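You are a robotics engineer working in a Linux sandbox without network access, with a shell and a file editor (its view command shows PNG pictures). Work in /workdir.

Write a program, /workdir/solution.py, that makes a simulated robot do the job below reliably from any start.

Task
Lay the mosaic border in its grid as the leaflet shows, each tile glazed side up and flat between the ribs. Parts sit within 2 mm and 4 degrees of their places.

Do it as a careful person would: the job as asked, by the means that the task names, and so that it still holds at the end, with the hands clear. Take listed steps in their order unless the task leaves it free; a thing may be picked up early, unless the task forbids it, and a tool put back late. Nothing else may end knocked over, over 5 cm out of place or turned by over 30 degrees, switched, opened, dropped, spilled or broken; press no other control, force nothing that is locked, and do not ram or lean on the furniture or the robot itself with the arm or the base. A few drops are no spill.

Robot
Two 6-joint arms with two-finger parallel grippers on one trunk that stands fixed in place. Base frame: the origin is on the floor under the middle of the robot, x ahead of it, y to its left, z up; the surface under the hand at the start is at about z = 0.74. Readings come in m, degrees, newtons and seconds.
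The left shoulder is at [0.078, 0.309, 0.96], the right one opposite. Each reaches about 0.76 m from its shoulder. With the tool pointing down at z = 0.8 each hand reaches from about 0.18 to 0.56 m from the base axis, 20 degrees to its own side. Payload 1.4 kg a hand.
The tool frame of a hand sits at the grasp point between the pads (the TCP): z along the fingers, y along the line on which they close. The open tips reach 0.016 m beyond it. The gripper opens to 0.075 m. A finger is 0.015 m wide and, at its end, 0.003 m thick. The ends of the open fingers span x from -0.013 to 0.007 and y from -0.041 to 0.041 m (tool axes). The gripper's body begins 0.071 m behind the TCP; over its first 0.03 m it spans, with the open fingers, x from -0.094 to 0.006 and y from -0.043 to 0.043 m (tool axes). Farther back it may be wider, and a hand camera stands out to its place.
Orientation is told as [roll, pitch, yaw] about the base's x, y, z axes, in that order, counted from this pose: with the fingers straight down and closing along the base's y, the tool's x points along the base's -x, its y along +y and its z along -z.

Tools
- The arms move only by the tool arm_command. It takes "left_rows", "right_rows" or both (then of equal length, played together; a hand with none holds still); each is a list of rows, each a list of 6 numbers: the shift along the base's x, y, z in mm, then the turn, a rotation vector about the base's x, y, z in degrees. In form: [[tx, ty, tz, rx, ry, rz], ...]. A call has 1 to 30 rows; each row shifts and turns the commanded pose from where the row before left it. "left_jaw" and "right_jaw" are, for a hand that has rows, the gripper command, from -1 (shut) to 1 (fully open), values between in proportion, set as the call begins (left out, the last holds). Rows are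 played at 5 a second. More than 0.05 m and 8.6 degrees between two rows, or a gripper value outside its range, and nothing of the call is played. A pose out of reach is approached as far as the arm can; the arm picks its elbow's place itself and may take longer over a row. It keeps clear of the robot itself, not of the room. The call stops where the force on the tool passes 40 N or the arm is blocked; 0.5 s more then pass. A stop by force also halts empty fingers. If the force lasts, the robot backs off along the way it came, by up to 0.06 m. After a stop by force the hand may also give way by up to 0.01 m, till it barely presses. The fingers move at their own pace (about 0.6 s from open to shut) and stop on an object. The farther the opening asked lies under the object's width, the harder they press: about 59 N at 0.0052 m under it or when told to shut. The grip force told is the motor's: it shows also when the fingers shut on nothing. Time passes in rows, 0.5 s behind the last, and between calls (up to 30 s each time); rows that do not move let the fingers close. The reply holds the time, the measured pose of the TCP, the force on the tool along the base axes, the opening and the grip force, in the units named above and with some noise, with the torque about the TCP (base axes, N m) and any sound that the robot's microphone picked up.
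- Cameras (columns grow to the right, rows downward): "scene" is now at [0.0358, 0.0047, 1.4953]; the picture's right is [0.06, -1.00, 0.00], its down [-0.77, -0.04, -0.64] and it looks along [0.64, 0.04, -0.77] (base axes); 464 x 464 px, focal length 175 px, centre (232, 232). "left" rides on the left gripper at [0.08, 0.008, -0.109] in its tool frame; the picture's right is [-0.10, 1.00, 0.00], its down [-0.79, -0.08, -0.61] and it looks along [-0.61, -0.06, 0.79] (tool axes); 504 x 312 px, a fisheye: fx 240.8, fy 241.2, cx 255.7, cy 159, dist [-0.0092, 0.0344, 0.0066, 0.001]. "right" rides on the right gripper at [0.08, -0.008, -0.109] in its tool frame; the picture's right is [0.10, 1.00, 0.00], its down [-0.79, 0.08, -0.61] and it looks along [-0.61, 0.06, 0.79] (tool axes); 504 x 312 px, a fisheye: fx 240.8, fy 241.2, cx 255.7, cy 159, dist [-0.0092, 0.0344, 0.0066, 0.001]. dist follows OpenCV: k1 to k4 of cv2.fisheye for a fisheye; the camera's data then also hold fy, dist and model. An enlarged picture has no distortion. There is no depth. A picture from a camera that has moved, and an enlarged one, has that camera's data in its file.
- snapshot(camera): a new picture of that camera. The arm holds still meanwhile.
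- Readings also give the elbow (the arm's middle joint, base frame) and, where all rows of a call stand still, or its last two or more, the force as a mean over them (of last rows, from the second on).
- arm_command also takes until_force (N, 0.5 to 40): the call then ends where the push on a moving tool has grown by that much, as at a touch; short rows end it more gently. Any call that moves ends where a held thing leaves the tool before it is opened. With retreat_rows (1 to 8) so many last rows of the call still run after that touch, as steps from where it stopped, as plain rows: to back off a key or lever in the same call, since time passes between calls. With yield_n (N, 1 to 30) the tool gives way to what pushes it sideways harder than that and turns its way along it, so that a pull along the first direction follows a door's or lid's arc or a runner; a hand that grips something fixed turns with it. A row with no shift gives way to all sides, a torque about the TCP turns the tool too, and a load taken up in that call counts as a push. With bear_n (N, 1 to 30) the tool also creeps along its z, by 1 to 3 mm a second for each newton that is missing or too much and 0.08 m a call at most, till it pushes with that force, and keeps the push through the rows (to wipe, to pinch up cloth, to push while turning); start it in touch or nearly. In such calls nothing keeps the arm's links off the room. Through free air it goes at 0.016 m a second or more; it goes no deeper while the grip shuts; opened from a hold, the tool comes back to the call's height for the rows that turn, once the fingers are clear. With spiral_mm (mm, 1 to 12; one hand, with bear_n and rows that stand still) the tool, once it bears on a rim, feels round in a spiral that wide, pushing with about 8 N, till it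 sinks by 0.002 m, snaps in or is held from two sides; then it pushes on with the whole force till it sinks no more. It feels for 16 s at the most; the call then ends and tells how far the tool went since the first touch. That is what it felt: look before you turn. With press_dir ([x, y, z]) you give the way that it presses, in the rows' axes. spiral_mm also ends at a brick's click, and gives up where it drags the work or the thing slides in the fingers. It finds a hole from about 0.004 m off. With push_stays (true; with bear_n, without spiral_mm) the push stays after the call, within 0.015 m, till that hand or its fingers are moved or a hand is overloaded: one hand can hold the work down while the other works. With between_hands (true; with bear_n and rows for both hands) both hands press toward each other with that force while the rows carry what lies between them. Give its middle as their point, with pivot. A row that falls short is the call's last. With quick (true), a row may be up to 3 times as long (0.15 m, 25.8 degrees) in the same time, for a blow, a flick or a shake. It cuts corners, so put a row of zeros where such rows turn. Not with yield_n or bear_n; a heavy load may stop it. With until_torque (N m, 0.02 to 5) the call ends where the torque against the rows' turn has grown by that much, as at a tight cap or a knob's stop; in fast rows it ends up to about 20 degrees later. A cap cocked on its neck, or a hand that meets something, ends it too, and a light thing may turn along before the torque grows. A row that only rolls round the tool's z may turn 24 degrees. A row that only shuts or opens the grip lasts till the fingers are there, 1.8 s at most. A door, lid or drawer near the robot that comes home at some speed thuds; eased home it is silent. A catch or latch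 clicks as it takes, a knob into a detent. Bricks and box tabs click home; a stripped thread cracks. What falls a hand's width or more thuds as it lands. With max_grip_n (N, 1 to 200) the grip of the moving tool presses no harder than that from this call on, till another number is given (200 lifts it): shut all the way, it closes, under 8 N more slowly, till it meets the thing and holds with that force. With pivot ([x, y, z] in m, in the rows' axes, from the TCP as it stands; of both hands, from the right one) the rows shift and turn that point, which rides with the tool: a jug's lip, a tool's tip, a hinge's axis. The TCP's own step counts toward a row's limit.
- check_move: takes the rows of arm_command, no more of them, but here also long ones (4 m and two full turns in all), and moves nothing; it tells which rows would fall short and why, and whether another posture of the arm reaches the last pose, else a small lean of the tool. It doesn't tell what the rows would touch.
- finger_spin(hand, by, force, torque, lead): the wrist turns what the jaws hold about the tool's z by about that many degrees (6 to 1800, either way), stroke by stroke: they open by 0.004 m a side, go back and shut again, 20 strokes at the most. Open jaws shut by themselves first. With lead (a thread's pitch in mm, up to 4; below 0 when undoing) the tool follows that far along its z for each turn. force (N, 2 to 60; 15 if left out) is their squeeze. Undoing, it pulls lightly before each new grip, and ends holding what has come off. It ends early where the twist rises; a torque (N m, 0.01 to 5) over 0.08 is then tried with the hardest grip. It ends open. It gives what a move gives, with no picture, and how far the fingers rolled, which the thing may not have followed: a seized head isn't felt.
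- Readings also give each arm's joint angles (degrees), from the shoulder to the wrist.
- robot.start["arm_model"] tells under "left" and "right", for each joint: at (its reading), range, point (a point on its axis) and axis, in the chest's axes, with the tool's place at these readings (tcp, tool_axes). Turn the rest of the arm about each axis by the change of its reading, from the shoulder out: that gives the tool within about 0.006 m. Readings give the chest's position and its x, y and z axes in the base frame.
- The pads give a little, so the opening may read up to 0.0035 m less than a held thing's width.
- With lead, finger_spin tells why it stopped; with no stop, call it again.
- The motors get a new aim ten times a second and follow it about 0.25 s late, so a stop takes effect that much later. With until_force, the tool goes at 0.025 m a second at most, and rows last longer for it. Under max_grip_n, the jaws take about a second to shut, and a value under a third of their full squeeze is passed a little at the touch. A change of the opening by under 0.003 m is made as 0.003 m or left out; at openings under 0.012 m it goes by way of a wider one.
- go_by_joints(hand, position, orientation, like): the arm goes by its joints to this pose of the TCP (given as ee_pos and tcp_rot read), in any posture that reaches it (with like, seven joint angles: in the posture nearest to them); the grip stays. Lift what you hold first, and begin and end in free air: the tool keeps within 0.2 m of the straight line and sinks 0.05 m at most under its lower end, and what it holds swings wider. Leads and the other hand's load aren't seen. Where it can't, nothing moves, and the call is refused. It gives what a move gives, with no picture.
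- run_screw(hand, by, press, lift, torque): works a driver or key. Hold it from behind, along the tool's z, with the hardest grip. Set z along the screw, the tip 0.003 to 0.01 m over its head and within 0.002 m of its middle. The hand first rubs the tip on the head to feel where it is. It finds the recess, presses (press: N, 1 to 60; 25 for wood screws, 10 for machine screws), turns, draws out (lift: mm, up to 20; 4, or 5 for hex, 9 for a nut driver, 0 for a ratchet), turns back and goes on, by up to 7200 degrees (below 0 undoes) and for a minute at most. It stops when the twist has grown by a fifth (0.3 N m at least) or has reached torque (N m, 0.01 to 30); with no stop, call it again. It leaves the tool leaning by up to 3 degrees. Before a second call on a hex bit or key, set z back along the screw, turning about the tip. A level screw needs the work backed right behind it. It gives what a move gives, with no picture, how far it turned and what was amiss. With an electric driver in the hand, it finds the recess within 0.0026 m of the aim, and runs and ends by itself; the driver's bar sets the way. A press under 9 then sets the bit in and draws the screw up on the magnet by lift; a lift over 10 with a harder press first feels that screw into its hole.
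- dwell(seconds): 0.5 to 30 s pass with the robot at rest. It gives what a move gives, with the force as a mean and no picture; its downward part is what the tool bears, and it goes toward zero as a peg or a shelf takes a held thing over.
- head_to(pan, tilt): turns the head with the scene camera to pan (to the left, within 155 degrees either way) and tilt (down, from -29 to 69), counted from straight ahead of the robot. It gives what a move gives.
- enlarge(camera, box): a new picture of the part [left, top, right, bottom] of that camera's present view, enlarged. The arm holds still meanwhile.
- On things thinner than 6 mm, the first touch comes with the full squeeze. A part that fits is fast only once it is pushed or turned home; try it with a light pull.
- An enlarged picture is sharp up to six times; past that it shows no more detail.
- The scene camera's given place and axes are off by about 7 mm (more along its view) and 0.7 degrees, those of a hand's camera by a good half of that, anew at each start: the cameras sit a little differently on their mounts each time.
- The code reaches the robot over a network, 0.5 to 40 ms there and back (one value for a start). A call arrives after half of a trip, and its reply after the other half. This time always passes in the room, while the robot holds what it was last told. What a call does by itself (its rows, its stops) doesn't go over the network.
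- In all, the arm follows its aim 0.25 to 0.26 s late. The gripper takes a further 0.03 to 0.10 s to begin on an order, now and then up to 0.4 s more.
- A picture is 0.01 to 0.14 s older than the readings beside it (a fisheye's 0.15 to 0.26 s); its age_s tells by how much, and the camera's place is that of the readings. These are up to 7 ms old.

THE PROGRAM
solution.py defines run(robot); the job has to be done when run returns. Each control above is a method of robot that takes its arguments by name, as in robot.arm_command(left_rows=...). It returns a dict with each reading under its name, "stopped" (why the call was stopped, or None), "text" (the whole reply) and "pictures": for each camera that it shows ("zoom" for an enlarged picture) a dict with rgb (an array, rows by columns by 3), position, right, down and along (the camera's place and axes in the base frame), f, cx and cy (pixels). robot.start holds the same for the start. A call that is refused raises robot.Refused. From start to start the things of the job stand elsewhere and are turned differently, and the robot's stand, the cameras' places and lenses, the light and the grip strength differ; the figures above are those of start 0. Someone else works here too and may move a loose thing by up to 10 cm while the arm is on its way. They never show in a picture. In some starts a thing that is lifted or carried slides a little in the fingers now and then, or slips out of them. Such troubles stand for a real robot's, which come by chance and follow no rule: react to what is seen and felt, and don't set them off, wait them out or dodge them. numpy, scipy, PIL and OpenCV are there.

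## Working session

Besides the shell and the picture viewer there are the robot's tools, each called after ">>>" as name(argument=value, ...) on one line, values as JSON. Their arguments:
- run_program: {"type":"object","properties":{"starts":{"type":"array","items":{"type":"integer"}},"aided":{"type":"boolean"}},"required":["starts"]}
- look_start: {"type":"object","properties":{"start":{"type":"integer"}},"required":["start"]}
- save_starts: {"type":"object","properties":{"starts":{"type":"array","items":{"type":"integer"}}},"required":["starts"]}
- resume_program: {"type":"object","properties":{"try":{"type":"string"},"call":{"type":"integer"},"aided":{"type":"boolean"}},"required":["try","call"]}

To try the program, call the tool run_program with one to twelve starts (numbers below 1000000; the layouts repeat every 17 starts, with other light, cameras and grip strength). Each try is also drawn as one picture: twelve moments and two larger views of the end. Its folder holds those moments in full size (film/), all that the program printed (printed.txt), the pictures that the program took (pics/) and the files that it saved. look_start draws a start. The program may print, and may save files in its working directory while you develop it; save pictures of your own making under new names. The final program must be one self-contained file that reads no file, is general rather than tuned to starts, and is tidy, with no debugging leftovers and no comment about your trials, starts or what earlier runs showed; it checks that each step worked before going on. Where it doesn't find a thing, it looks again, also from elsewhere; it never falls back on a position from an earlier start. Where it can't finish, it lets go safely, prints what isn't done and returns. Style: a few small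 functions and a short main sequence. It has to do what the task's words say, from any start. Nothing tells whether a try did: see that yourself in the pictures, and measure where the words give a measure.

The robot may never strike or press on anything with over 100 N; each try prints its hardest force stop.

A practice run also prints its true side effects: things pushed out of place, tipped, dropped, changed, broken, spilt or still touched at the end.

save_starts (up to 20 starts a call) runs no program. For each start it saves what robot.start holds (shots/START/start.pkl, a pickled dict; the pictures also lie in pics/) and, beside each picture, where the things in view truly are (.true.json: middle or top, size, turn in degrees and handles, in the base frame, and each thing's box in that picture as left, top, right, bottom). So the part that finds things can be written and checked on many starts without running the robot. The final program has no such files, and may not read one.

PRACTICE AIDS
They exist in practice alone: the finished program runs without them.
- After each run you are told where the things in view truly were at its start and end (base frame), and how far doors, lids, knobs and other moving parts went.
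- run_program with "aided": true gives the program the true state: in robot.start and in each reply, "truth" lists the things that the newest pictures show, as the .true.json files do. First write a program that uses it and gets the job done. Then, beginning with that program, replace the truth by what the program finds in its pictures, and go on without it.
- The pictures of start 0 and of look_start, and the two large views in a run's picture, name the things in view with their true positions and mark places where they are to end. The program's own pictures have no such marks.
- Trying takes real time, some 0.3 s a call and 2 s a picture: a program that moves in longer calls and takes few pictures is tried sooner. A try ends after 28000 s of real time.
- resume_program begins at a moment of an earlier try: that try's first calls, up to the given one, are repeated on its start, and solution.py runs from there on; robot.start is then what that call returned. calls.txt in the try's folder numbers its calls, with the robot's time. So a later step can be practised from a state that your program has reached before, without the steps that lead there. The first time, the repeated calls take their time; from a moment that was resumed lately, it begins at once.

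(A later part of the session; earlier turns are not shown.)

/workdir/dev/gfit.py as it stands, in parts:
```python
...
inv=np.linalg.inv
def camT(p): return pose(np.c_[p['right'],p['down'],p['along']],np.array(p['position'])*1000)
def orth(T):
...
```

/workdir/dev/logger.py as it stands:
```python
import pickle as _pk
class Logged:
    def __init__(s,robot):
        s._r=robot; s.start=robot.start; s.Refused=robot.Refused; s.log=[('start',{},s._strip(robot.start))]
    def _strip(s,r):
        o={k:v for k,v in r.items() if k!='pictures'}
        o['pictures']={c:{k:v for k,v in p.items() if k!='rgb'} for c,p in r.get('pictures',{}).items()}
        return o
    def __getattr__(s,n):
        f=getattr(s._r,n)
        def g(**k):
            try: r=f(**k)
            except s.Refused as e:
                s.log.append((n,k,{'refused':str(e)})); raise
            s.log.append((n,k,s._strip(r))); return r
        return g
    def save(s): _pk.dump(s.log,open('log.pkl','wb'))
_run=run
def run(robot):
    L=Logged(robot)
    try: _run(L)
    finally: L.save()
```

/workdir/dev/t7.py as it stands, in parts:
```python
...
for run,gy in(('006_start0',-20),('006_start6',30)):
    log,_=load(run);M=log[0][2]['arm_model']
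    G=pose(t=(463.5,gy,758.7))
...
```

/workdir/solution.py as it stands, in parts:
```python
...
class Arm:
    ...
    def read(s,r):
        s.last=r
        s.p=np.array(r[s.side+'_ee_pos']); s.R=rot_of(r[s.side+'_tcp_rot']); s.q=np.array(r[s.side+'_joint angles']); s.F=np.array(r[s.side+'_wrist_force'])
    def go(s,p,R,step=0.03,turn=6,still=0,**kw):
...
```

```bash
cd /workdir; cat > dev/p1_core.py <<'E'
"""Lay the mosaic border in its grid, as the leaflet shows.

Lengths are in mm, angles in degrees, and poses are 4 x 4 matrices. The hand
cameras do the measuring: they learn each arm's error from the grid's ribs and
then guide every pick and every placement.
"""
import cv2
import numpy as np
from scipy.ndimage import map_coordinates
from scipy.spatial.transform import Rotation

inv = np.linalg.inv
UP = np.array([0.0, 0.0, 1.0])

# The kit. The grid's frame lies in the middle of its ribs, on the cells' floor.
PITCH = 51.0
RIB_SECTION = np.array([(-0.9, 0), (-0.9, 3.3), (-0.5, 4.6), (0.5, 4.6), (0.9, 3.3), (0.9, 0)])
RIB_HEIGHT = 4.6
PLATE_MIDDLE, PLATE_SIZE = (-3.4, 0, -5), np.array([129.6, 332, 10])
ROWS = {PITCH / 2: (2, 1, 2, 1, 2, 1, 2, 1), -PITCH / 2: (2, 2, 1, 2, 1, 2, 2)}  # widths in half pitches
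SIZES = {'narrow': np.array([48, 22.5, 10]), 'square': np.array([48, 48, 10])}
BEVEL = 0.5
MAT_Z, TABLE_Z = -10.0, -18.0


# ---------------------------------------------------------------- geometry

def pose(place=(0, 0, 0), yaw=0.0, lean=0.0):
    """A frame at place, turned about the vertical; lean swings its lower end forward."""
    T = np.eye(4)
    T[:3, :3] = Rotation.from_euler('yz', [-lean, yaw], degrees=True).as_matrix()
    T[:3, 3] = place
    return T


def twist(x):
    """The pose (or poses) given by a shift and a rotation vector."""
    x = np.asarray(x, float)
    T = np.zeros(x.shape[:-1] + (4, 4))
    T[..., :3, :3] = Rotation.from_rotvec(x[..., 3:], degrees=True).as_matrix()
    T[..., :3, 3], T[..., 3, 3] = x[..., :3], 1
    return T


def untwist(T):
    return np.r_[T[:3, 3], Rotation.from_matrix(T[:3, :3]).as_rotvec(degrees=True)]


def gap(A, B):
    """The shift and turn from A to B, along the outer axes."""
    return np.r_[B[:3, 3] - A[:3, 3], Rotation.from_matrix(B[:3, :3] @ A[:3, :3].T).as_rotvec(degrees=True)]


def moved(T, x):
    """T after a shift and a turn about its own origin, along the outer axes."""
    M = twist(np.r_[x, np.zeros(6 - len(x))])
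    M[:3, :3], M[:3, 3] = M[:3, :3] @ T[:3, :3], M[:3, 3] + T[:3, 3]
    return M


def apply(T, points):
    return np.asarray(points) @ T[..., :3, :3].swapaxes(-1, -2) + (T[..., None, :3, 3] if T.ndim > 2 else T[:3, 3])


def heading(T):
    return np.degrees(np.arctan2(-T[0, 1], T[1, 1]))


def unit(v):
    return v / (np.linalg.norm(v, axis=-1, keepdims=True) + 1e-12)


def corners(size):
    return np.array([(x, y, z) for x in (-.5, .5) for y in (-.5, .5) for z in (-.5, .5)]) * size


def hidden_by(box, size, eye, points):
    """Which points a box hides from the eye."""
    eye, points = apply(inv(box), eye), apply(inv(box), points)
    ray = points - eye + 1e-9
    a, b = (-size / 2 - eye) / ray, (size / 2 - eye) / ray
    enter, leave = np.minimum(a, b).max(1), np.maximum(a, b).min(1)
    return (enter < leave) & (enter < 1) & (leave > 0)


def grid_cells():
    """Each cell's shape and the pose of a tile seated in it, in the leaflet's order."""
    cells = []
    for x, widths in ROWS.items():
        for width, end in zip(widths, np.cumsum(widths)):
            y = (6 - end + width / 2) * PITCH / 2
            cells.append(('narrow' if width == 1 else 'square', pose((x, y, 5))))
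    return cells


CELLS = grid_cells()


# ---------------------------------------------------------------- edge models
# An edge model gives, for an eye in the thing's frame, rows of: a point on a
# visible edge (3), the edge's direction (3), the way to its brighter side if
# that is known (3), and a weight.

def edge_rows(points, along, bright=(0, 0, 0), weight=1.0):
    count = len(points)
    return np.c_[points, np.broadcast_to(along, (count, 3)), np.broadcast_to(bright, (count, 3)),
                 np.broadcast_to(weight, count)]


def box_edges(size, eye, step=3.0):
    """The visible edges of a box with rounded edges."""
    rows, axes = [], np.eye(3)
    for k in range(3):
        i, j = (k + 1) % 3, (k + 2) % 3
        run = np.linspace(-1, 1, max(2, int(size[k] / step)))[:, None] * (size[k] / 2 - 2.5) * axes[k]
        for a in (-axes[i], axes[i]):
            for b in (-axes[j], axes[j]):
                sees_a, sees_b = eye @ a > size[i] / 2, eye @ b > size[j] / 2
                core = (a + b) * (size / 2 - BEVEL)
                if sees_a and sees_b:
                    rows.append(edge_rows(core + BEVEL * unit(a + b) + run, axes[k], weight=0.4))
                elif sees_a or sees_b:
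                    out = unit(np.cross(axes[k], eye - core))
                    rows.append(edge_rows(core + BEVEL * out * np.sign(out @ (a + b)) + run, axes[k]))
    return np.concatenate(rows)


def rib_lines(step=3.0):
    """Points along the foot of all ribs, away from their crossings, and the ribs' directions."""
    crossings = {x: (6 - np.r_[0, np.cumsum(widths)]) * PITCH / 2 for x, widths in ROWS.items()}
    lines = [(x + dx, y, 0, 1, 0, 0) for x, ys in crossings.items() for y in ys for dx in np.arange(-18, 21, step)]
    for x in (-PITCH, 0, PITCH):
        near = np.concatenate([ys for row, ys in crossings.items() if abs(row - x) < PITCH])
        lines += [(x, y, 0, 0, 1, 0) for y in np.arange(-150, 151, step) if abs(near - y).min() > 4]
    return np.array(lines)[:, :3], np.array(lines)[:, 3:]


RIB_POINTS, RIB_WAYS = rib_lines()


def grid_edges(eye):
    """The outlines of the light ribs, and that of the dark plate."""
    across = np.cross(RIB_WAYS, UP)
    section = RIB_POINTS[:, None] + across[:, None] * RIB_SECTION[:, :1] + UP * RIB_SECTION[:, 1:]
    slope = ((section - eye) * across[:, None]).sum(2) / (eye[2] - section[..., 2])
    rows = []
    for outermost, inward in ((slope.argmin(1), across), (slope.argmax(1), -across)):
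        points = section[np.arange(len(section)), outermost]
        crisp = (points[:, 2] > 0) | (abs(slope[:, 0]) < 0.3)
        rows.append(edge_rows(points, RIB_WAYS, inward)[crisp])
    plate = box_edges(PLATE_SIZE, eye - PLATE_MIDDLE, step=5)
    plate = plate[(plate[:, 9] == 1) & (plate[:, 5] == 0)]
    outward = plate[:, :3] * (1 - plate[:, 3:6]) * (1, 1, 0)
    rows.append(edge_rows(plate[:, :3] + PLATE_MIDDLE, plate[:, 3:6], unit(outward), 0.3))
    return np.concatenate(rows)


# ---------------------------------------------------------------- pictures

class View:
    """An enlarged (pinhole) picture. Poses given to its methods are in the hand's frame."""

    def __init__(self, picture, mount, fingers):
        self.rgb = picture['rgb'].astype(np.float32)
        self.tone = np.sqrt(cv2.GaussianBlur(self.rgb, (0, 0), 0.8) + 8)
        self.f, self.centre = picture['f'], np.array([picture['cx'], picture['cy']]) - 0.5
        self.eye, self.to_camera = mount[:3, 3], inv(mount)
        self.free = np.zeros(self.rgb.shape[:2], np.uint8)
        self.free[4:-4, 4:-4] = 1
        for hull in fingers:
            cv2.fillConvexPoly(self.free, cv2.convexHull(self.pixels(np.eye(4), hull).round().astype(np.int32)), 0)

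    def pixels(self, T, points):
        seen = apply(self.to_camera @ T, points)
        return seen[..., :2] / np.maximum(seen[..., 2:], 5) * self.f + self.centre

    @staticmethod
    def at(image, pixels):
        """The image's values at pixels given in an array of any shape; zero outside of it."""
        where = [pixels[..., 1], pixels[..., 0]]
        if image.ndim == 2:
            return map_coordinates(image, where, order=1)
        return np.stack([map_coordinates(image[..., c], where, order=1) for c in range(image.shape[2])], -1)

    def edges(self, T, model, screens=()):
        """The model's edges that show at T, with their pixels and normals there."""
        rows = model(apply(inv(T), self.eye))
        shown = self.at(self.free, self.pixels(T, rows[:, :3])) > 0
        for box, size in screens:
            shown &= ~hidden_by(box, size, self.eye, apply(T, rows[:, :3]))
        rows = rows[shown]
        spot = self.pixels(T, rows[:, :3])
        normal = unit(self.pixels(T, rows[:, :3] + rows[:, 3:6]) - spot)[:, ::-1] * (-1, 1)
        flip = ((self.pixels(T, rows[:, :3] + rows[:, 6:9]) - spot) * normal).sum(1) < 0
        return rows, spot, np.where(flip[:, None], -normal, normal)

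    def scale(self, T, points):
        """Pixels per mm at these points."""
        return self.f / max(30, np.median(apply(self.to_camera @ T, points)[:, 2]))

    def edge_energy(self, blur):
        """Per pixel, the direction of edges (as a tensor) with their strength levelled, blurred."""
        dx, dy = (cv2.Sobel(self.tone, cv2.CV_32F, *order) / 8 for order in ((1, 0), (0, 1)))
        xx, xy, yy = (cv2.GaussianBlur(v.sum(2), (0, 0), 1) for v in (dx * dx, dx * dy, dy * dy))
        tensor = np.dstack([xx - yy, 2 * xy]) * (self.free / (xx + yy + 0.02))[..., None]
        return cv2.GaussianBlur(tensor, (0, 0), max(blur, 0.5))

    def search(self, T, model, spread, screens=(), count=1500):
        """The pose near T, within spread (its own axes), whose edges best follow the picture's."""
        rng = np.random.default_rng(0)
        rows, _, _ = self.edges(T, model, screens)
        if len(rows) < 12:
            return T
        rows = rows[::1 + len(rows) // 150]
        spread, scale = np.asarray(spread, float), self.scale(T, rows[:, :3])
        tries = rng.normal(size=(count, 6)) * spread
        for blur in np.geomspace(max(spread[:2].max() / 3, 0.8), 0.4, 5):
            poses = T @ twist(tries)
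            spot = self.pixels(poses, rows[:, :3])
            way = unit(self.pixels(poses, rows[:, :3] + rows[:, 3:6]) - spot)
            energy = self.at(self.edge_energy(blur * scale), spot)
            follows = energy[..., 0] * (way[..., 1] ** 2 - way[..., 0] ** 2) - energy[..., 1] * 2 * way.prod(-1)
            score = follows @ rows[:, 9]
            score = score / max(score.max(), 1e-6) - 0.004 * ((tries / spread) ** 2).sum(1)
            best = tries[np.argsort(-score)[:count // 40]]
            tries = best[rng.integers(len(best), size=count)] + rng.normal(size=(count, 6)) * spread * blur / spread[:2].max()
            tries[:len(best)] = best
        return T @ twist(best[0])

    def find_edges(self, rows, spot, normal, reach):
        """How far along its normal each edge lies, within reach pixels, and how clear it is."""
        steps = np.arange(-reach - 1, reach + 1.1, 0.5)
        sideways = normal[:, None, None, ::-1] * (-1, 1) * np.array([-3, -1.5, 0, 1.5, 3])[:, None]
        probes = spot[:, None, None] + normal[:, None, None] * steps[:, None, None] + sideways
        profile = self.at(self.tone, probes).mean(2)
        rise, steps = profile[:, 4:] - profile[:, :-4], steps[2:-2]
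        strength = np.where(rows[:, 6:9].any(1)[:, None], rise[..., 2] * 1.7, np.linalg.norm(rise, axis=2))
        strength = strength * (self.at(self.free, probes[:, 2:-2, 2]) > 0)
        i, k = np.arange(len(rows)), (strength * np.exp(-0.7 * (steps / reach) ** 2)).argmax(1)
        k = np.clip(k, 1, len(steps) - 2)
        before, top, after = strength[i, k - 1], strength[i, k], strength[i, k + 1]
        offset = steps[k] + 0.25 * np.clip((before - after) / np.minimum(before - 2 * top + after, -1e-6), -1, 1)
        return offset, np.clip(top / 0.25 - 0.5, 0, 1) * (top >= np.maximum(before, after))

    def fit(self, T, model, prior, spread, screens=(), reaches=(2, 1.2, 0.8, 0.5)):
        """Refine T on the edges, held toward prior by spread. Returns it, the share of edges met, and its covariance."""
        stiffness, share = np.diag(np.asarray(spread, float) ** -2), 0.0
        information = stiffness
        for reach in reaches:
            rows, spot, normal = self.edges(T, model, screens)
            if len(rows) < 12:
                return T, 0.0, inv(stiffness)
            reach = max(2, round(reach * self.scale(T, rows[:, :3])))
            offset, clarity = self.find_edges(rows, spot, normal, reach)
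            found = spot + normal * offset[:, None]
            for soft in (0.6 * reach, 0.4 * reach, 0.3 * reach):
                nudged = T @ twist(np.r_[np.zeros((1, 6)), np.eye(6) * 0.01])
                miss = ((self.pixels(nudged, rows[:, :3]) - found) * normal).sum(2)
                slope, miss = (miss[1:] - miss[0]) * 100, miss[0]
                weight = rows[:, 9] * clarity / (1 + (miss / max(soft, 0.8)) ** 2) ** 2
                information = (slope * weight) @ slope.T + stiffness
                T = T @ twist(-np.linalg.solve(information, slope @ (weight * miss) + stiffness @ untwist(inv(prior) @ T)))
            share = np.average(clarity * (abs(miss) < 1.3), weights=rows[:, 9])
        return T, share, inv(information)


# ---------------------------------------------------------------- arms

# The hand's frame lies between the fingertips, at their corner on the camera's
# side. With the fingers straight down at no yaw, its axes are the base's.
HAND_IN_TOOL = twist((7, 0, 16, 0, 180, 0))
FINGER = np.array([(-0.5, -0.6, -0.5), (11, -0.6, -0.5), (-0.5, 3.5, -0.5), (11, 3.5, -0.5), (-0.5, 11, 25),
                   (38, -0.6, 25), (-0.5, -0.6, 25)])
KNUCKLE = np.array([(-0.5, -0.6, 25), (-0.5, 11, 25), (38, -0.6, 25), (-2, 38, 62), (-2, -0.6, 62), (100, -0.6, 62),
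                    (100, 38, 62)])
BODY = corners(np.array([104, 150, 30])) + (50, 0, 78)
MAX_OPENING = 75.0
# What may be amiss with an arm: its joints' zeros, their give under load, the hand's seat and the base's place.
ERROR_SPREAD = np.r_[4, 1, 1, 3, 3, 3, [0.15] * 6, [0.7] * 3, [0.4] * 3, [20] * 3]
PLAY = np.array([1.0, 1.0, 1.0, 0.2, 0.2, 0.2])


class Arm:
    """One arm with its camera. Poses are true ones, as far as its error has been learnt."""

    def __init__(self, robot, side):
        self.robot, self.side, self.sign = robot, side, 1 if side == 'left' else -1
        model, self.camera = robot.start['arm_model'][side], robot.start['pictures'][side]
        self.used = [i for i, axis in enumerate(model['axis']) if any(axis)]
        self.zero, self.limits, axes, points = (np.array(model[key])[self.used] for key in ('at', 'range', 'axis', 'point'))
        self.note(robot.start)
        self.axes, self.rest = unit(axes), self.read
        self.points = (points - model['tcp'] + robot.start[side + '_ee_pos']) * 1000
        self.command = self.read
        seen_from = np.eye(4)
        seen_from[:3, :3] = Rotation.from_matrix(np.c_[self.camera['right'], self.camera['down'], self.camera['along']]).as_matrix()
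        seen_from[:3, 3] = np.multiply(self.camera['position'], 1000)
        self.mount = inv(self.read) @ seen_from
        self.error, self.doubt = np.zeros(len(ERROR_SPREAD)), np.diag(ERROR_SPREAD ** 2)

    def note(self, reply):
        tool = pose(np.multiply(reply[self.side + '_ee_pos'], 1000))
        tool[:3, :3] = Rotation.from_euler('xyz', reply[self.side + '_tcp_rot'], degrees=True).as_matrix() * (-1, 1, -1)
        self.read = tool @ HAND_IN_TOOL
        self.angles = np.array(reply[self.side + '_joint angles'])[self.used]
        self.opening = reply[self.side + '_gripper_width'] * 1000
        self.stopped = reply['stopped']

    def chain(self, angles):
        """The hand's pose as the motors reckon it at these angles, and its Jacobian."""
        turns = twist(np.c_[np.zeros((6, 3)), self.axes * (angles - self.zero)[:, None]])
        T, axes, points = np.eye(4), [], []
        for turn, axis, point in zip(turns, self.axes, self.points):
            axes.append(T[:3, :3] @ axis)
            points.append(apply(T, point))
            turn[:3, 3] = point - turn[:3, :3] @ point
            T = T @ turn
        T = T @ self.rest
        return T, np.c_[np.radians(np.cross(axes, T[:3, 3] - points)), axes].T

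    def true_chain(self, angles, error=None):
        error = self.error if error is None else error
        jacobian = self.chain(angles)[1]
        T = self.chain(angles + error[:6] + error[6:12] * jacobian[2])[0]
        return pose(error[18:]) @ T @ twist(error[12:18]), jacobian

    def solve(self, target, chain=None, start=(0, 45, 80, 45, 90, 0)):
        """The joint angles for a pose, or None if it is out of reach."""
        angles = np.array(start, float)
        for _ in range(25):
            T, jacobian = (chain or self.true_chain)(angles)
            miss = gap(T, target)
            if abs(miss).max() < 0.01:
                return angles
            step = np.linalg.solve(jacobian.T @ jacobian + 1e-4 * np.eye(6), jacobian.T @ miss)
            angles = np.clip(angles + step / max(1, abs(step).max() / 25), *self.limits.T)
        return None

    def reaches(self, target):
        """Whether the pose is reached with the elbow still bent and all joints off their stops."""
        angles = self.solve(target)
        return angles is not None and angles[2] > 30 and (abs(angles[:, None] - self.limits) > 6).all()

    def where(self, error=None):
        angles = self.solve(self.read, self.chain, self.angles)
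        return self.true_chain(self.angles if angles is None else angles, error)[0]

    def outlook(self):
        """How the hand's true pose depends on the error, and the covariance that results."""
        here = self.where()
        slope = np.array([gap(here, self.where(self.error + 0.01 * e)) for e in np.eye(len(self.error))]).T * 100
        return slope, slope @ self.doubt @ slope.T + np.diag(PLAY ** 2)

    def learn(self, seen):
        """Improve the error from a true pose of the hand."""
        before = self.error
        for _ in range(2):
            slope, covariance = self.outlook()
            gain = self.doubt @ slope.T @ inv(covariance)
            self.error = before + gain @ (gap(self.where(), seen) + slope @ (self.error - before))
        self.doubt = self.doubt - gain @ slope @ self.doubt

    def follow(self, path, speed=30, turn=6, rest=1, **options):
        """Command the hand through poses as the motors reckon them; speed and turn are per row."""
        rows, tool = [], inv(HAND_IN_TOOL)
        for point in path:
            step = gap(self.command @ tool, point @ tool)
            count = int(max(np.linalg.norm(step[:3]) / speed, np.linalg.norm(step[3:]) / turn)) + 1
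            rows += [(step / count).tolist()] * count
            self.command = point
        rows += [[0.0] * 6] * rest
        for i in range(0, len(rows), 30):
            self.note(self.robot.arm_command(**{self.side + '_rows': rows[i:i + 30]}, **options))
            if self.stopped:
                break
        if self.stopped or np.linalg.norm(gap(self.command, self.read)[:3]) > 12:
            self.command = self.read
            raise Trouble(f'the {self.side} arm was held up ({self.stopped or "it fell short"})')

    def aim(self, target):
        angles = self.solve(target)
        if angles is None:
            raise Trouble(f'a pose is out of the {self.side} arm\'s reach')
        return angles

    def go(self, *targets, **options):
        self.follow([self.chain(self.aim(target))[0] for target in targets], **options)

    def jaws(self, opening, **options):
        self.follow([], rest=4, **{self.side + '_jaw': float(np.clip(2 * opening / MAX_OPENING - 1, -1, 1))}, **options)

    def look(self, point, half_angle):
        """An enlarged picture round a point given in the hand's frame."""
        x, y, z = apply(inv(self.mount), point)
        off_axis = np.hypot(x, y) + 1e-9
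        middle = self.camera['f'] * np.arctan2(off_axis, z) * np.array([x, y]) / off_axis + (self.camera['cx'], self.camera['cy'])
        half = self.camera['f'] * np.radians(half_angle)
        middle = np.clip(middle, half, np.array(self.camera['rgb'].shape[1::-1]) - half)
        reply = self.robot.enlarge(camera=self.side, box=np.r_[middle - half, middle + half].tolist())
        fingers = [(hull + (0, self.opening / 2, 0)) * (1, side, 1) for hull in (FINGER, KNUCKLE) for side in (-1, 1)]
        return View(reply['pictures']['zoom'], self.mount, fingers + [BODY])


class Trouble(Exception):
    """A step did not work."""
E
cat > dev/e5.py <<'E'
def settle(arm,target,lift,back,speed,rest):
    low,high=arm.aim(target),arm.aim(moved(target,(0,0,lift)))
    way=np.where(abs(low-high)>0.05,np.sign(low-high),1)
    arm.follow([arm.chain(q)[0] for q in (high-way*back,high-way*back,high,low)],speed=speed,rest=rest)
def run(robot):
    np.set_printoptions(precision=2,suppress=True,linewidth=200)
    g=[t for t in robot.start['truth'] if 'grid' in t['name']][0]['centre']
    G=pose((g[0]*1000+3.4,g[1]*1000,759))
    arms=[Arm(robot,s) for s in('left','right')]
    rng=np.random.default_rng(0)
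    def see(a,spread,search=True):
        H=a.where();T=inv(H)@G
        v=a.look(apply(T,apply(inv(G),H[:3,3])*[0,.6,0]) if H[2,3]>850 else (-10,0,0),27)
        T1=v.search(T,grid_edges,spread) if search else T
        T2,share,cov=v.fit(T1,grid_edges,T,spread)
        return G@inv(T2),share
    for a,o in(arms,arms[::-1]):
        o.go(pose((260,o.sign*430,950)))
        for p,yaw,lean,sp in(((400,100,960),0,12,14),((440,130,870),-20,10,5),((440,20,830),10,30,4),((470,120,810),0,15,3)):
            a.go(pose((p[0],G[1,3]+a.sign*p[1],p[2]),yaw*a.sign,lean),rest=2)
            H,share=see(a,[sp,sp,sp/2,sp/5,sp/5,sp/5]);print(a.side,gap(a.where(),H),share);a.learn(H)
        print(a.error)
        T0=pose((480,G[1,3]+a.sign*70,785),0,18)
        for lift,back,speed,rest in(((10,.8,6,2),(10,.8,3,2),(10,.8,12,2),(5,.6,2,1)) if a.sign>0 else ((10,.8,6,2),(5,.6,2,1))):
            E=[];F=[]
            for k in range(7):
                T=moved(T0,rng.uniform(-1,1,6)*[1.5,1.5,1.5,.5,.5,.5])
                settle(a,T,lift,back,speed,rest)
                H,share=see(a,[2,2,2,.5,.5,.5],False)
                E.append(gap(T,H));F.append(gap(T,a.where()))
            print(lift,back,speed,rest,round(share,2),'true',np.mean(E,0),np.std(E,0),'read',np.std(F,0))
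E
cat dev/p1_core.py dev/e5.py dev/logger.py > solution.py
```

```text
(no output)
```

>>> run_program(starts=[0,6], aided=true)

```text
start 0: the program ran to its end; ended at 168 s after 102 calls; force stops 0; side effects: none; picture: runs/008_start0/film.png
truly, at the start (base frame, m): mosaic grid middle [0.46, -0.02, 0.756], turned -90.0 degrees; square mosaic tile middle [0.505, -0.242, 0.754], turned -89.0 degrees; narrow mosaic tile middle [0.421, 0.284, 0.754], turned -92.0 degrees; square mosaic tile middle [0.598, -0.317, 0.754], turned -50.0 degrees; narrow mosaic tile middle [0.505, 0.202, 0.754], turned -86.0 degrees; square mosaic tile middle [0.587, -0.12, 0.754], turned -87.0 degrees; narrow mosaic tile middle [0.421, -0.324, 0.754], turned -87.0 degrees; square mosaic tile middle [0.505, -0.324, 0.754], turned -91.0 degrees; narrow mosaic tile middle [0.589, 0.202, 0.754], turned -90.0 degrees; square mosaic tile middle [0.505, 0.284, 0.754], turned -89.0 degrees; square mosaic tile middle [0.569, 0.089, 0.754], turned 17.0 degrees; narrow mosaic tile middle [0.437, -0.24, 0.754], turned -75.0 degrees; square mosaic tile middle [0.421, 0.202, 0.754], turned -92.0 degrees; narrow mosaic tile middle [0.587, -0.02, 0.754], turned -87.0 degrees; square mosaic tile middle [0.589, 0.284, 0.754], turned -93.0 degrees; square mosaic tile middle [0.589, -0.242, 0.754], turned -89.0 degrees
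truly, at the end (base frame, m): mosaic grid middle [0.46, -0.02, 0.756], turned -90.0 degrees; square mosaic tile middle [0.505, -0.242, 0.754], turned -89.0 degrees; narrow mosaic tile middle [0.421, 0.284, 0.754], turned -92.0 degrees; square mosaic tile middle [0.598, -0.317, 0.754], turned -50.0 degrees; narrow mosaic tile middle [0.505, 0.202, 0.754], turned -86.0 degrees; square mosaic tile middle [0.587, -0.12, 0.754], turned -87.0 degrees; narrow mosaic tile middle [0.421, -0.324, 0.754], turned -87.0 degrees; square mosaic tile middle [0.505, -0.324, 0.754], turned -91.0 degrees; narrow mosaic tile middle [0.589, 0.202, 0.754], turned -90.0 degrees; square mosaic tile middle [0.505, 0.284, 0.754], turned -89.0 degrees; square mosaic tile middle [0.569, 0.089, 0.754], turned 17.0 degrees; narrow mosaic tile middle [0.437, -0.24, 0.754], turned -75.0 degrees; square mosaic tile middle [0.421, 0.202, 0.754], turned -92.0 degrees; narrow mosaic tile middle [0.587, -0.02, 0.754], turned -87.0 degrees; square mosaic tile middle [0.589, 0.284, 0.754], turned -93.0 degrees; square mosaic tile middle [0.589, -0.242, 0.754], turned -89.0 degrees
left [-0.14  2.81 -4.73  0.84  0.8   0.74] 0.8546571136131013
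left [ 1.06 -0.74  1.49  0.29  0.06 -0.04] 0.8820480279844047
left [-0.72  0.74 -1.67  0.29  0.29 -0.17] 0.7603236014240776
left [0.96 0.54 1.54 0.08 0.04 0.2 ] 0.7386138613861386
[-0.2  -0.33 -0.19  1.24  0.47  0.4   0.   -0.02 -0.08 -0.06 -0.03 -0.   -0.03  0.05  0.06  0.05  0.11  0.02  3.98 -2.46 -4.62]
10 0.8 6 2 0.84 true [ 0.41  0.11  1.58 -0.28 -0.06 -0.23] [0.39 0.61 0.73 0.13 0.24 0.11] read [0.42 0.41 0.23 0.12 0.15 0.09]
10 0.8 3 2 0.85 true [ 0.16  2.16  1.49 -0.37  0.33 -0.32] [0.2  1.05 0.45 0.12 0.14 0.09] read [0.31 0.96 0.45 0.13 0.14 0.11]
10 0.8 12 2 0.5 true [ 0.29  2.63  0.64 -0.5   0.1  -0.07] [0.57 0.48 0.95 0.1  0.38 0.09] read [0.36 0.39 0.63 0.13 0.12 0.11]
5 0.6 2 1 0.82 true [ 1.17  4.58  0.08 -0.42  0.12  0.01] [0.29 1.03 0.58 0.17 0.26 0.1 ] read [0.45 0.83 0.29 0.17 0.07 0.1 ]
right [ 3.66 -0.52 -6.12 -0.02 -0.04 -1.17] 0.8894575230296826
right [ 0.31  1.46  1.21 -0.29  0.14 -0.14] 0.914969450101833
right [ 0.79 -1.6   0.61 -0.35  0.35 -0.05] 0.8443098662629321
right [ 0.93 -0.51  0.05 -0.07  0.15 -0.25] 0.8263415121202098
[-0.43 -0.3   0.23  0.19  0.35  0.8   0.    0.04 -0.05 -0.06 -0.    0.    0.23  0.01 -0.06  0.01  0.19 -0.01  4.05  3.49 -7.04]
10 0.8 6 2 0.83 true [-0.14 -1.2   0.66  0.09  0.13 -0.01] [0.6  0.58 0.46 0.1  0.09 0.12] read [0.55 0.63 0.45 0.07 0.09 0.13]
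5 0.6 2 1 0.87 true [ 1.   -1.55  0.57  0.14  0.18  0.03] [0.37 0.37 0.48 0.09 0.11 0.12] read [0.39 0.29 0.49 0.11 0.11 0.12]

start 6: the program ran to its end; ended at 169 s after 102 calls; force stops 0; side effects: none; picture: runs/008_start6/film.png
truly, at the start (base frame, m): mosaic grid middle [0.46, 0.03, 0.756], turned -90.0 degrees; square mosaic tile middle [0.505, -0.192, 0.754], turned -89.0 degrees; narrow mosaic tile middle [0.421, 0.334, 0.754], turned -92.0 degrees; square mosaic tile middle [0.589, -0.274, 0.754], turned -91.0 degrees; narrow mosaic tile middle [0.496, 0.235, 0.754], turned -169.0 degrees; square mosaic tile middle [0.587, -0.07, 0.754], turned -87.0 degrees; narrow mosaic tile middle [0.421, -0.274, 0.754], turned -87.0 degrees; square mosaic tile middle [0.505, -0.274, 0.754], turned -91.0 degrees; narrow mosaic tile middle [0.589, 0.252, 0.754], turned -90.0 degrees; square mosaic tile middle [0.493, 0.351, 0.754], turned 109.0 degrees; square mosaic tile middle [0.574, 0.131, 0.754], turned 0.0 degrees; narrow mosaic tile middle [0.41, -0.202, 0.754], turned 6.0 degrees; square mosaic tile middle [0.421, 0.252, 0.754], turned -92.0 degrees; narrow mosaic tile middle [0.587, 0.03, 0.754], turned -87.0 degrees; square mosaic tile middle [0.589, 0.334, 0.754], turned -93.0 degrees; square mosaic tile middle [0.589, -0.192, 0.754], turned -89.0 degrees
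truly, at the end (base frame, m): mosaic grid middle [0.46, 0.03, 0.756], turned -90.0 degrees; square mosaic tile middle [0.505, -0.192, 0.754], turned -89.0 degrees; narrow mosaic tile middle [0.421, 0.334, 0.754], turned -92.0 degrees; square mosaic tile middle [0.589, -0.274, 0.754], turned -91.0 degrees; narrow mosaic tile middle [0.496, 0.235, 0.754], turned -169.0 degrees; square mosaic tile middle [0.587, -0.07, 0.754], turned -87.0 degrees; narrow mosaic tile middle [0.421, -0.274, 0.754], turned -87.0 degrees; square mosaic tile middle [0.505, -0.274, 0.754], turned -91.0 degrees; narrow mosaic tile middle [0.589, 0.252, 0.754], turned -90.0 degrees; square mosaic tile middle [0.493, 0.351, 0.754], turned 109.0 degrees; square mosaic tile middle [0.574, 0.131, 0.754], turned 0.0 degrees; narrow mosaic tile middle [0.41, -0.202, 0.754], turned 6.0 degrees; square mosaic tile middle [0.421, 0.252, 0.754], turned -92.0 degrees; narrow mosaic tile middle [0.587, 0.03, 0.754], turned -87.0 degrees; square mosaic tile middle [0.589, 0.334, 0.754], turned -93.0 degrees; square mosaic tile middle [0.589, -0.192, 0.754], turned -89.0 degrees
left [ 0.25 12.23 -8.26  1.3   3.44 -4.4 ] 0.943984498855029
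left [ 2.75 -1.21  1.64  0.22 -0.03 -0.19] 0.9291595197255575
left [ 1.01  4.16 -1.58  0.91  0.63 -0.04] 0.858600237247924
left [0.54 2.16 0.71 0.05 0.08 0.18] 0.9238676409891903
[-0.66 -0.56  0.1   3.19 -1.13 -5.01  0.    0.   -0.13 -0.11 -0.01 -0.    0.29  0.1  -0.08  0.05  0.09 -0.06 16.09 -0.09 -8.56]
10 0.8 6 2 0.85 true [ 0.09  0.8   1.33 -0.08 -0.18 -0.09] [0.64 0.5  0.51 0.09 0.18 0.06] read [0.54 0.16 0.43 0.11 0.05 0.05]
10 0.8 3 2 0.56 true [-0.89  0.81  0.81 -0.03 -0.46 -0.11] [0.6  0.82 0.66 0.05 0.34 0.08] read [0.54 0.86 0.41 0.08 0.13 0.11]
10 0.8 12 2 0.53 true [-0.24  1.52  0.05 -0.15 -0.49 -0.19] [0.31 0.67 0.77 0.12 0.29 0.07] read [0.48 0.66 0.56 0.12 0.19 0.09]
5 0.6 2 1 0.57 true [-0.32  2.43  0.84 -0.11 -0.34 -0.16] [0.57 0.76 0.82 0.16 0.29 0.09] read [0.55 0.68 0.35 0.14 0.16 0.14]
right [-1.28 -7.29  2.2  -0.35  1.8   1.54] 0.8896528592990106
right [ 0.81  0.04  1.84 -0.34  0.23 -0.1 ] 0.8949645267347293
right [-2.51 -0.88 -1.87 -0.41  0.38  0.05] 0.8805385556915545
right [ 0.65 -1.16  1.69 -0.01  0.1  -0.22] 0.8506666666666667
[ 0.08 -0.04 -0.19  1.15 -0.74 -1.32  0.   -0.05 -0.08 -0.09 -0.03 -0.    0.02 -0.18  0.13  0.02  0.16 -0.03  5.71 -5.22  6.2 ]
10 0.8 6 2 0.89 true [ 0.54 -1.92  3.55  0.19  0.24  0.02] [0.53 0.39 0.27 0.09 0.17 0.12] read [0.53 0.45 0.27 0.1  0.15 0.12]
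5 0.6 2 1 0.89 true [-0.79 -2.59  3.    0.12  0.28 -0.03] [0.62 0.63 0.53 0.1  0.1  0.1 ] read [0.65 0.64 0.6  0.12 0.1  0.12]
```

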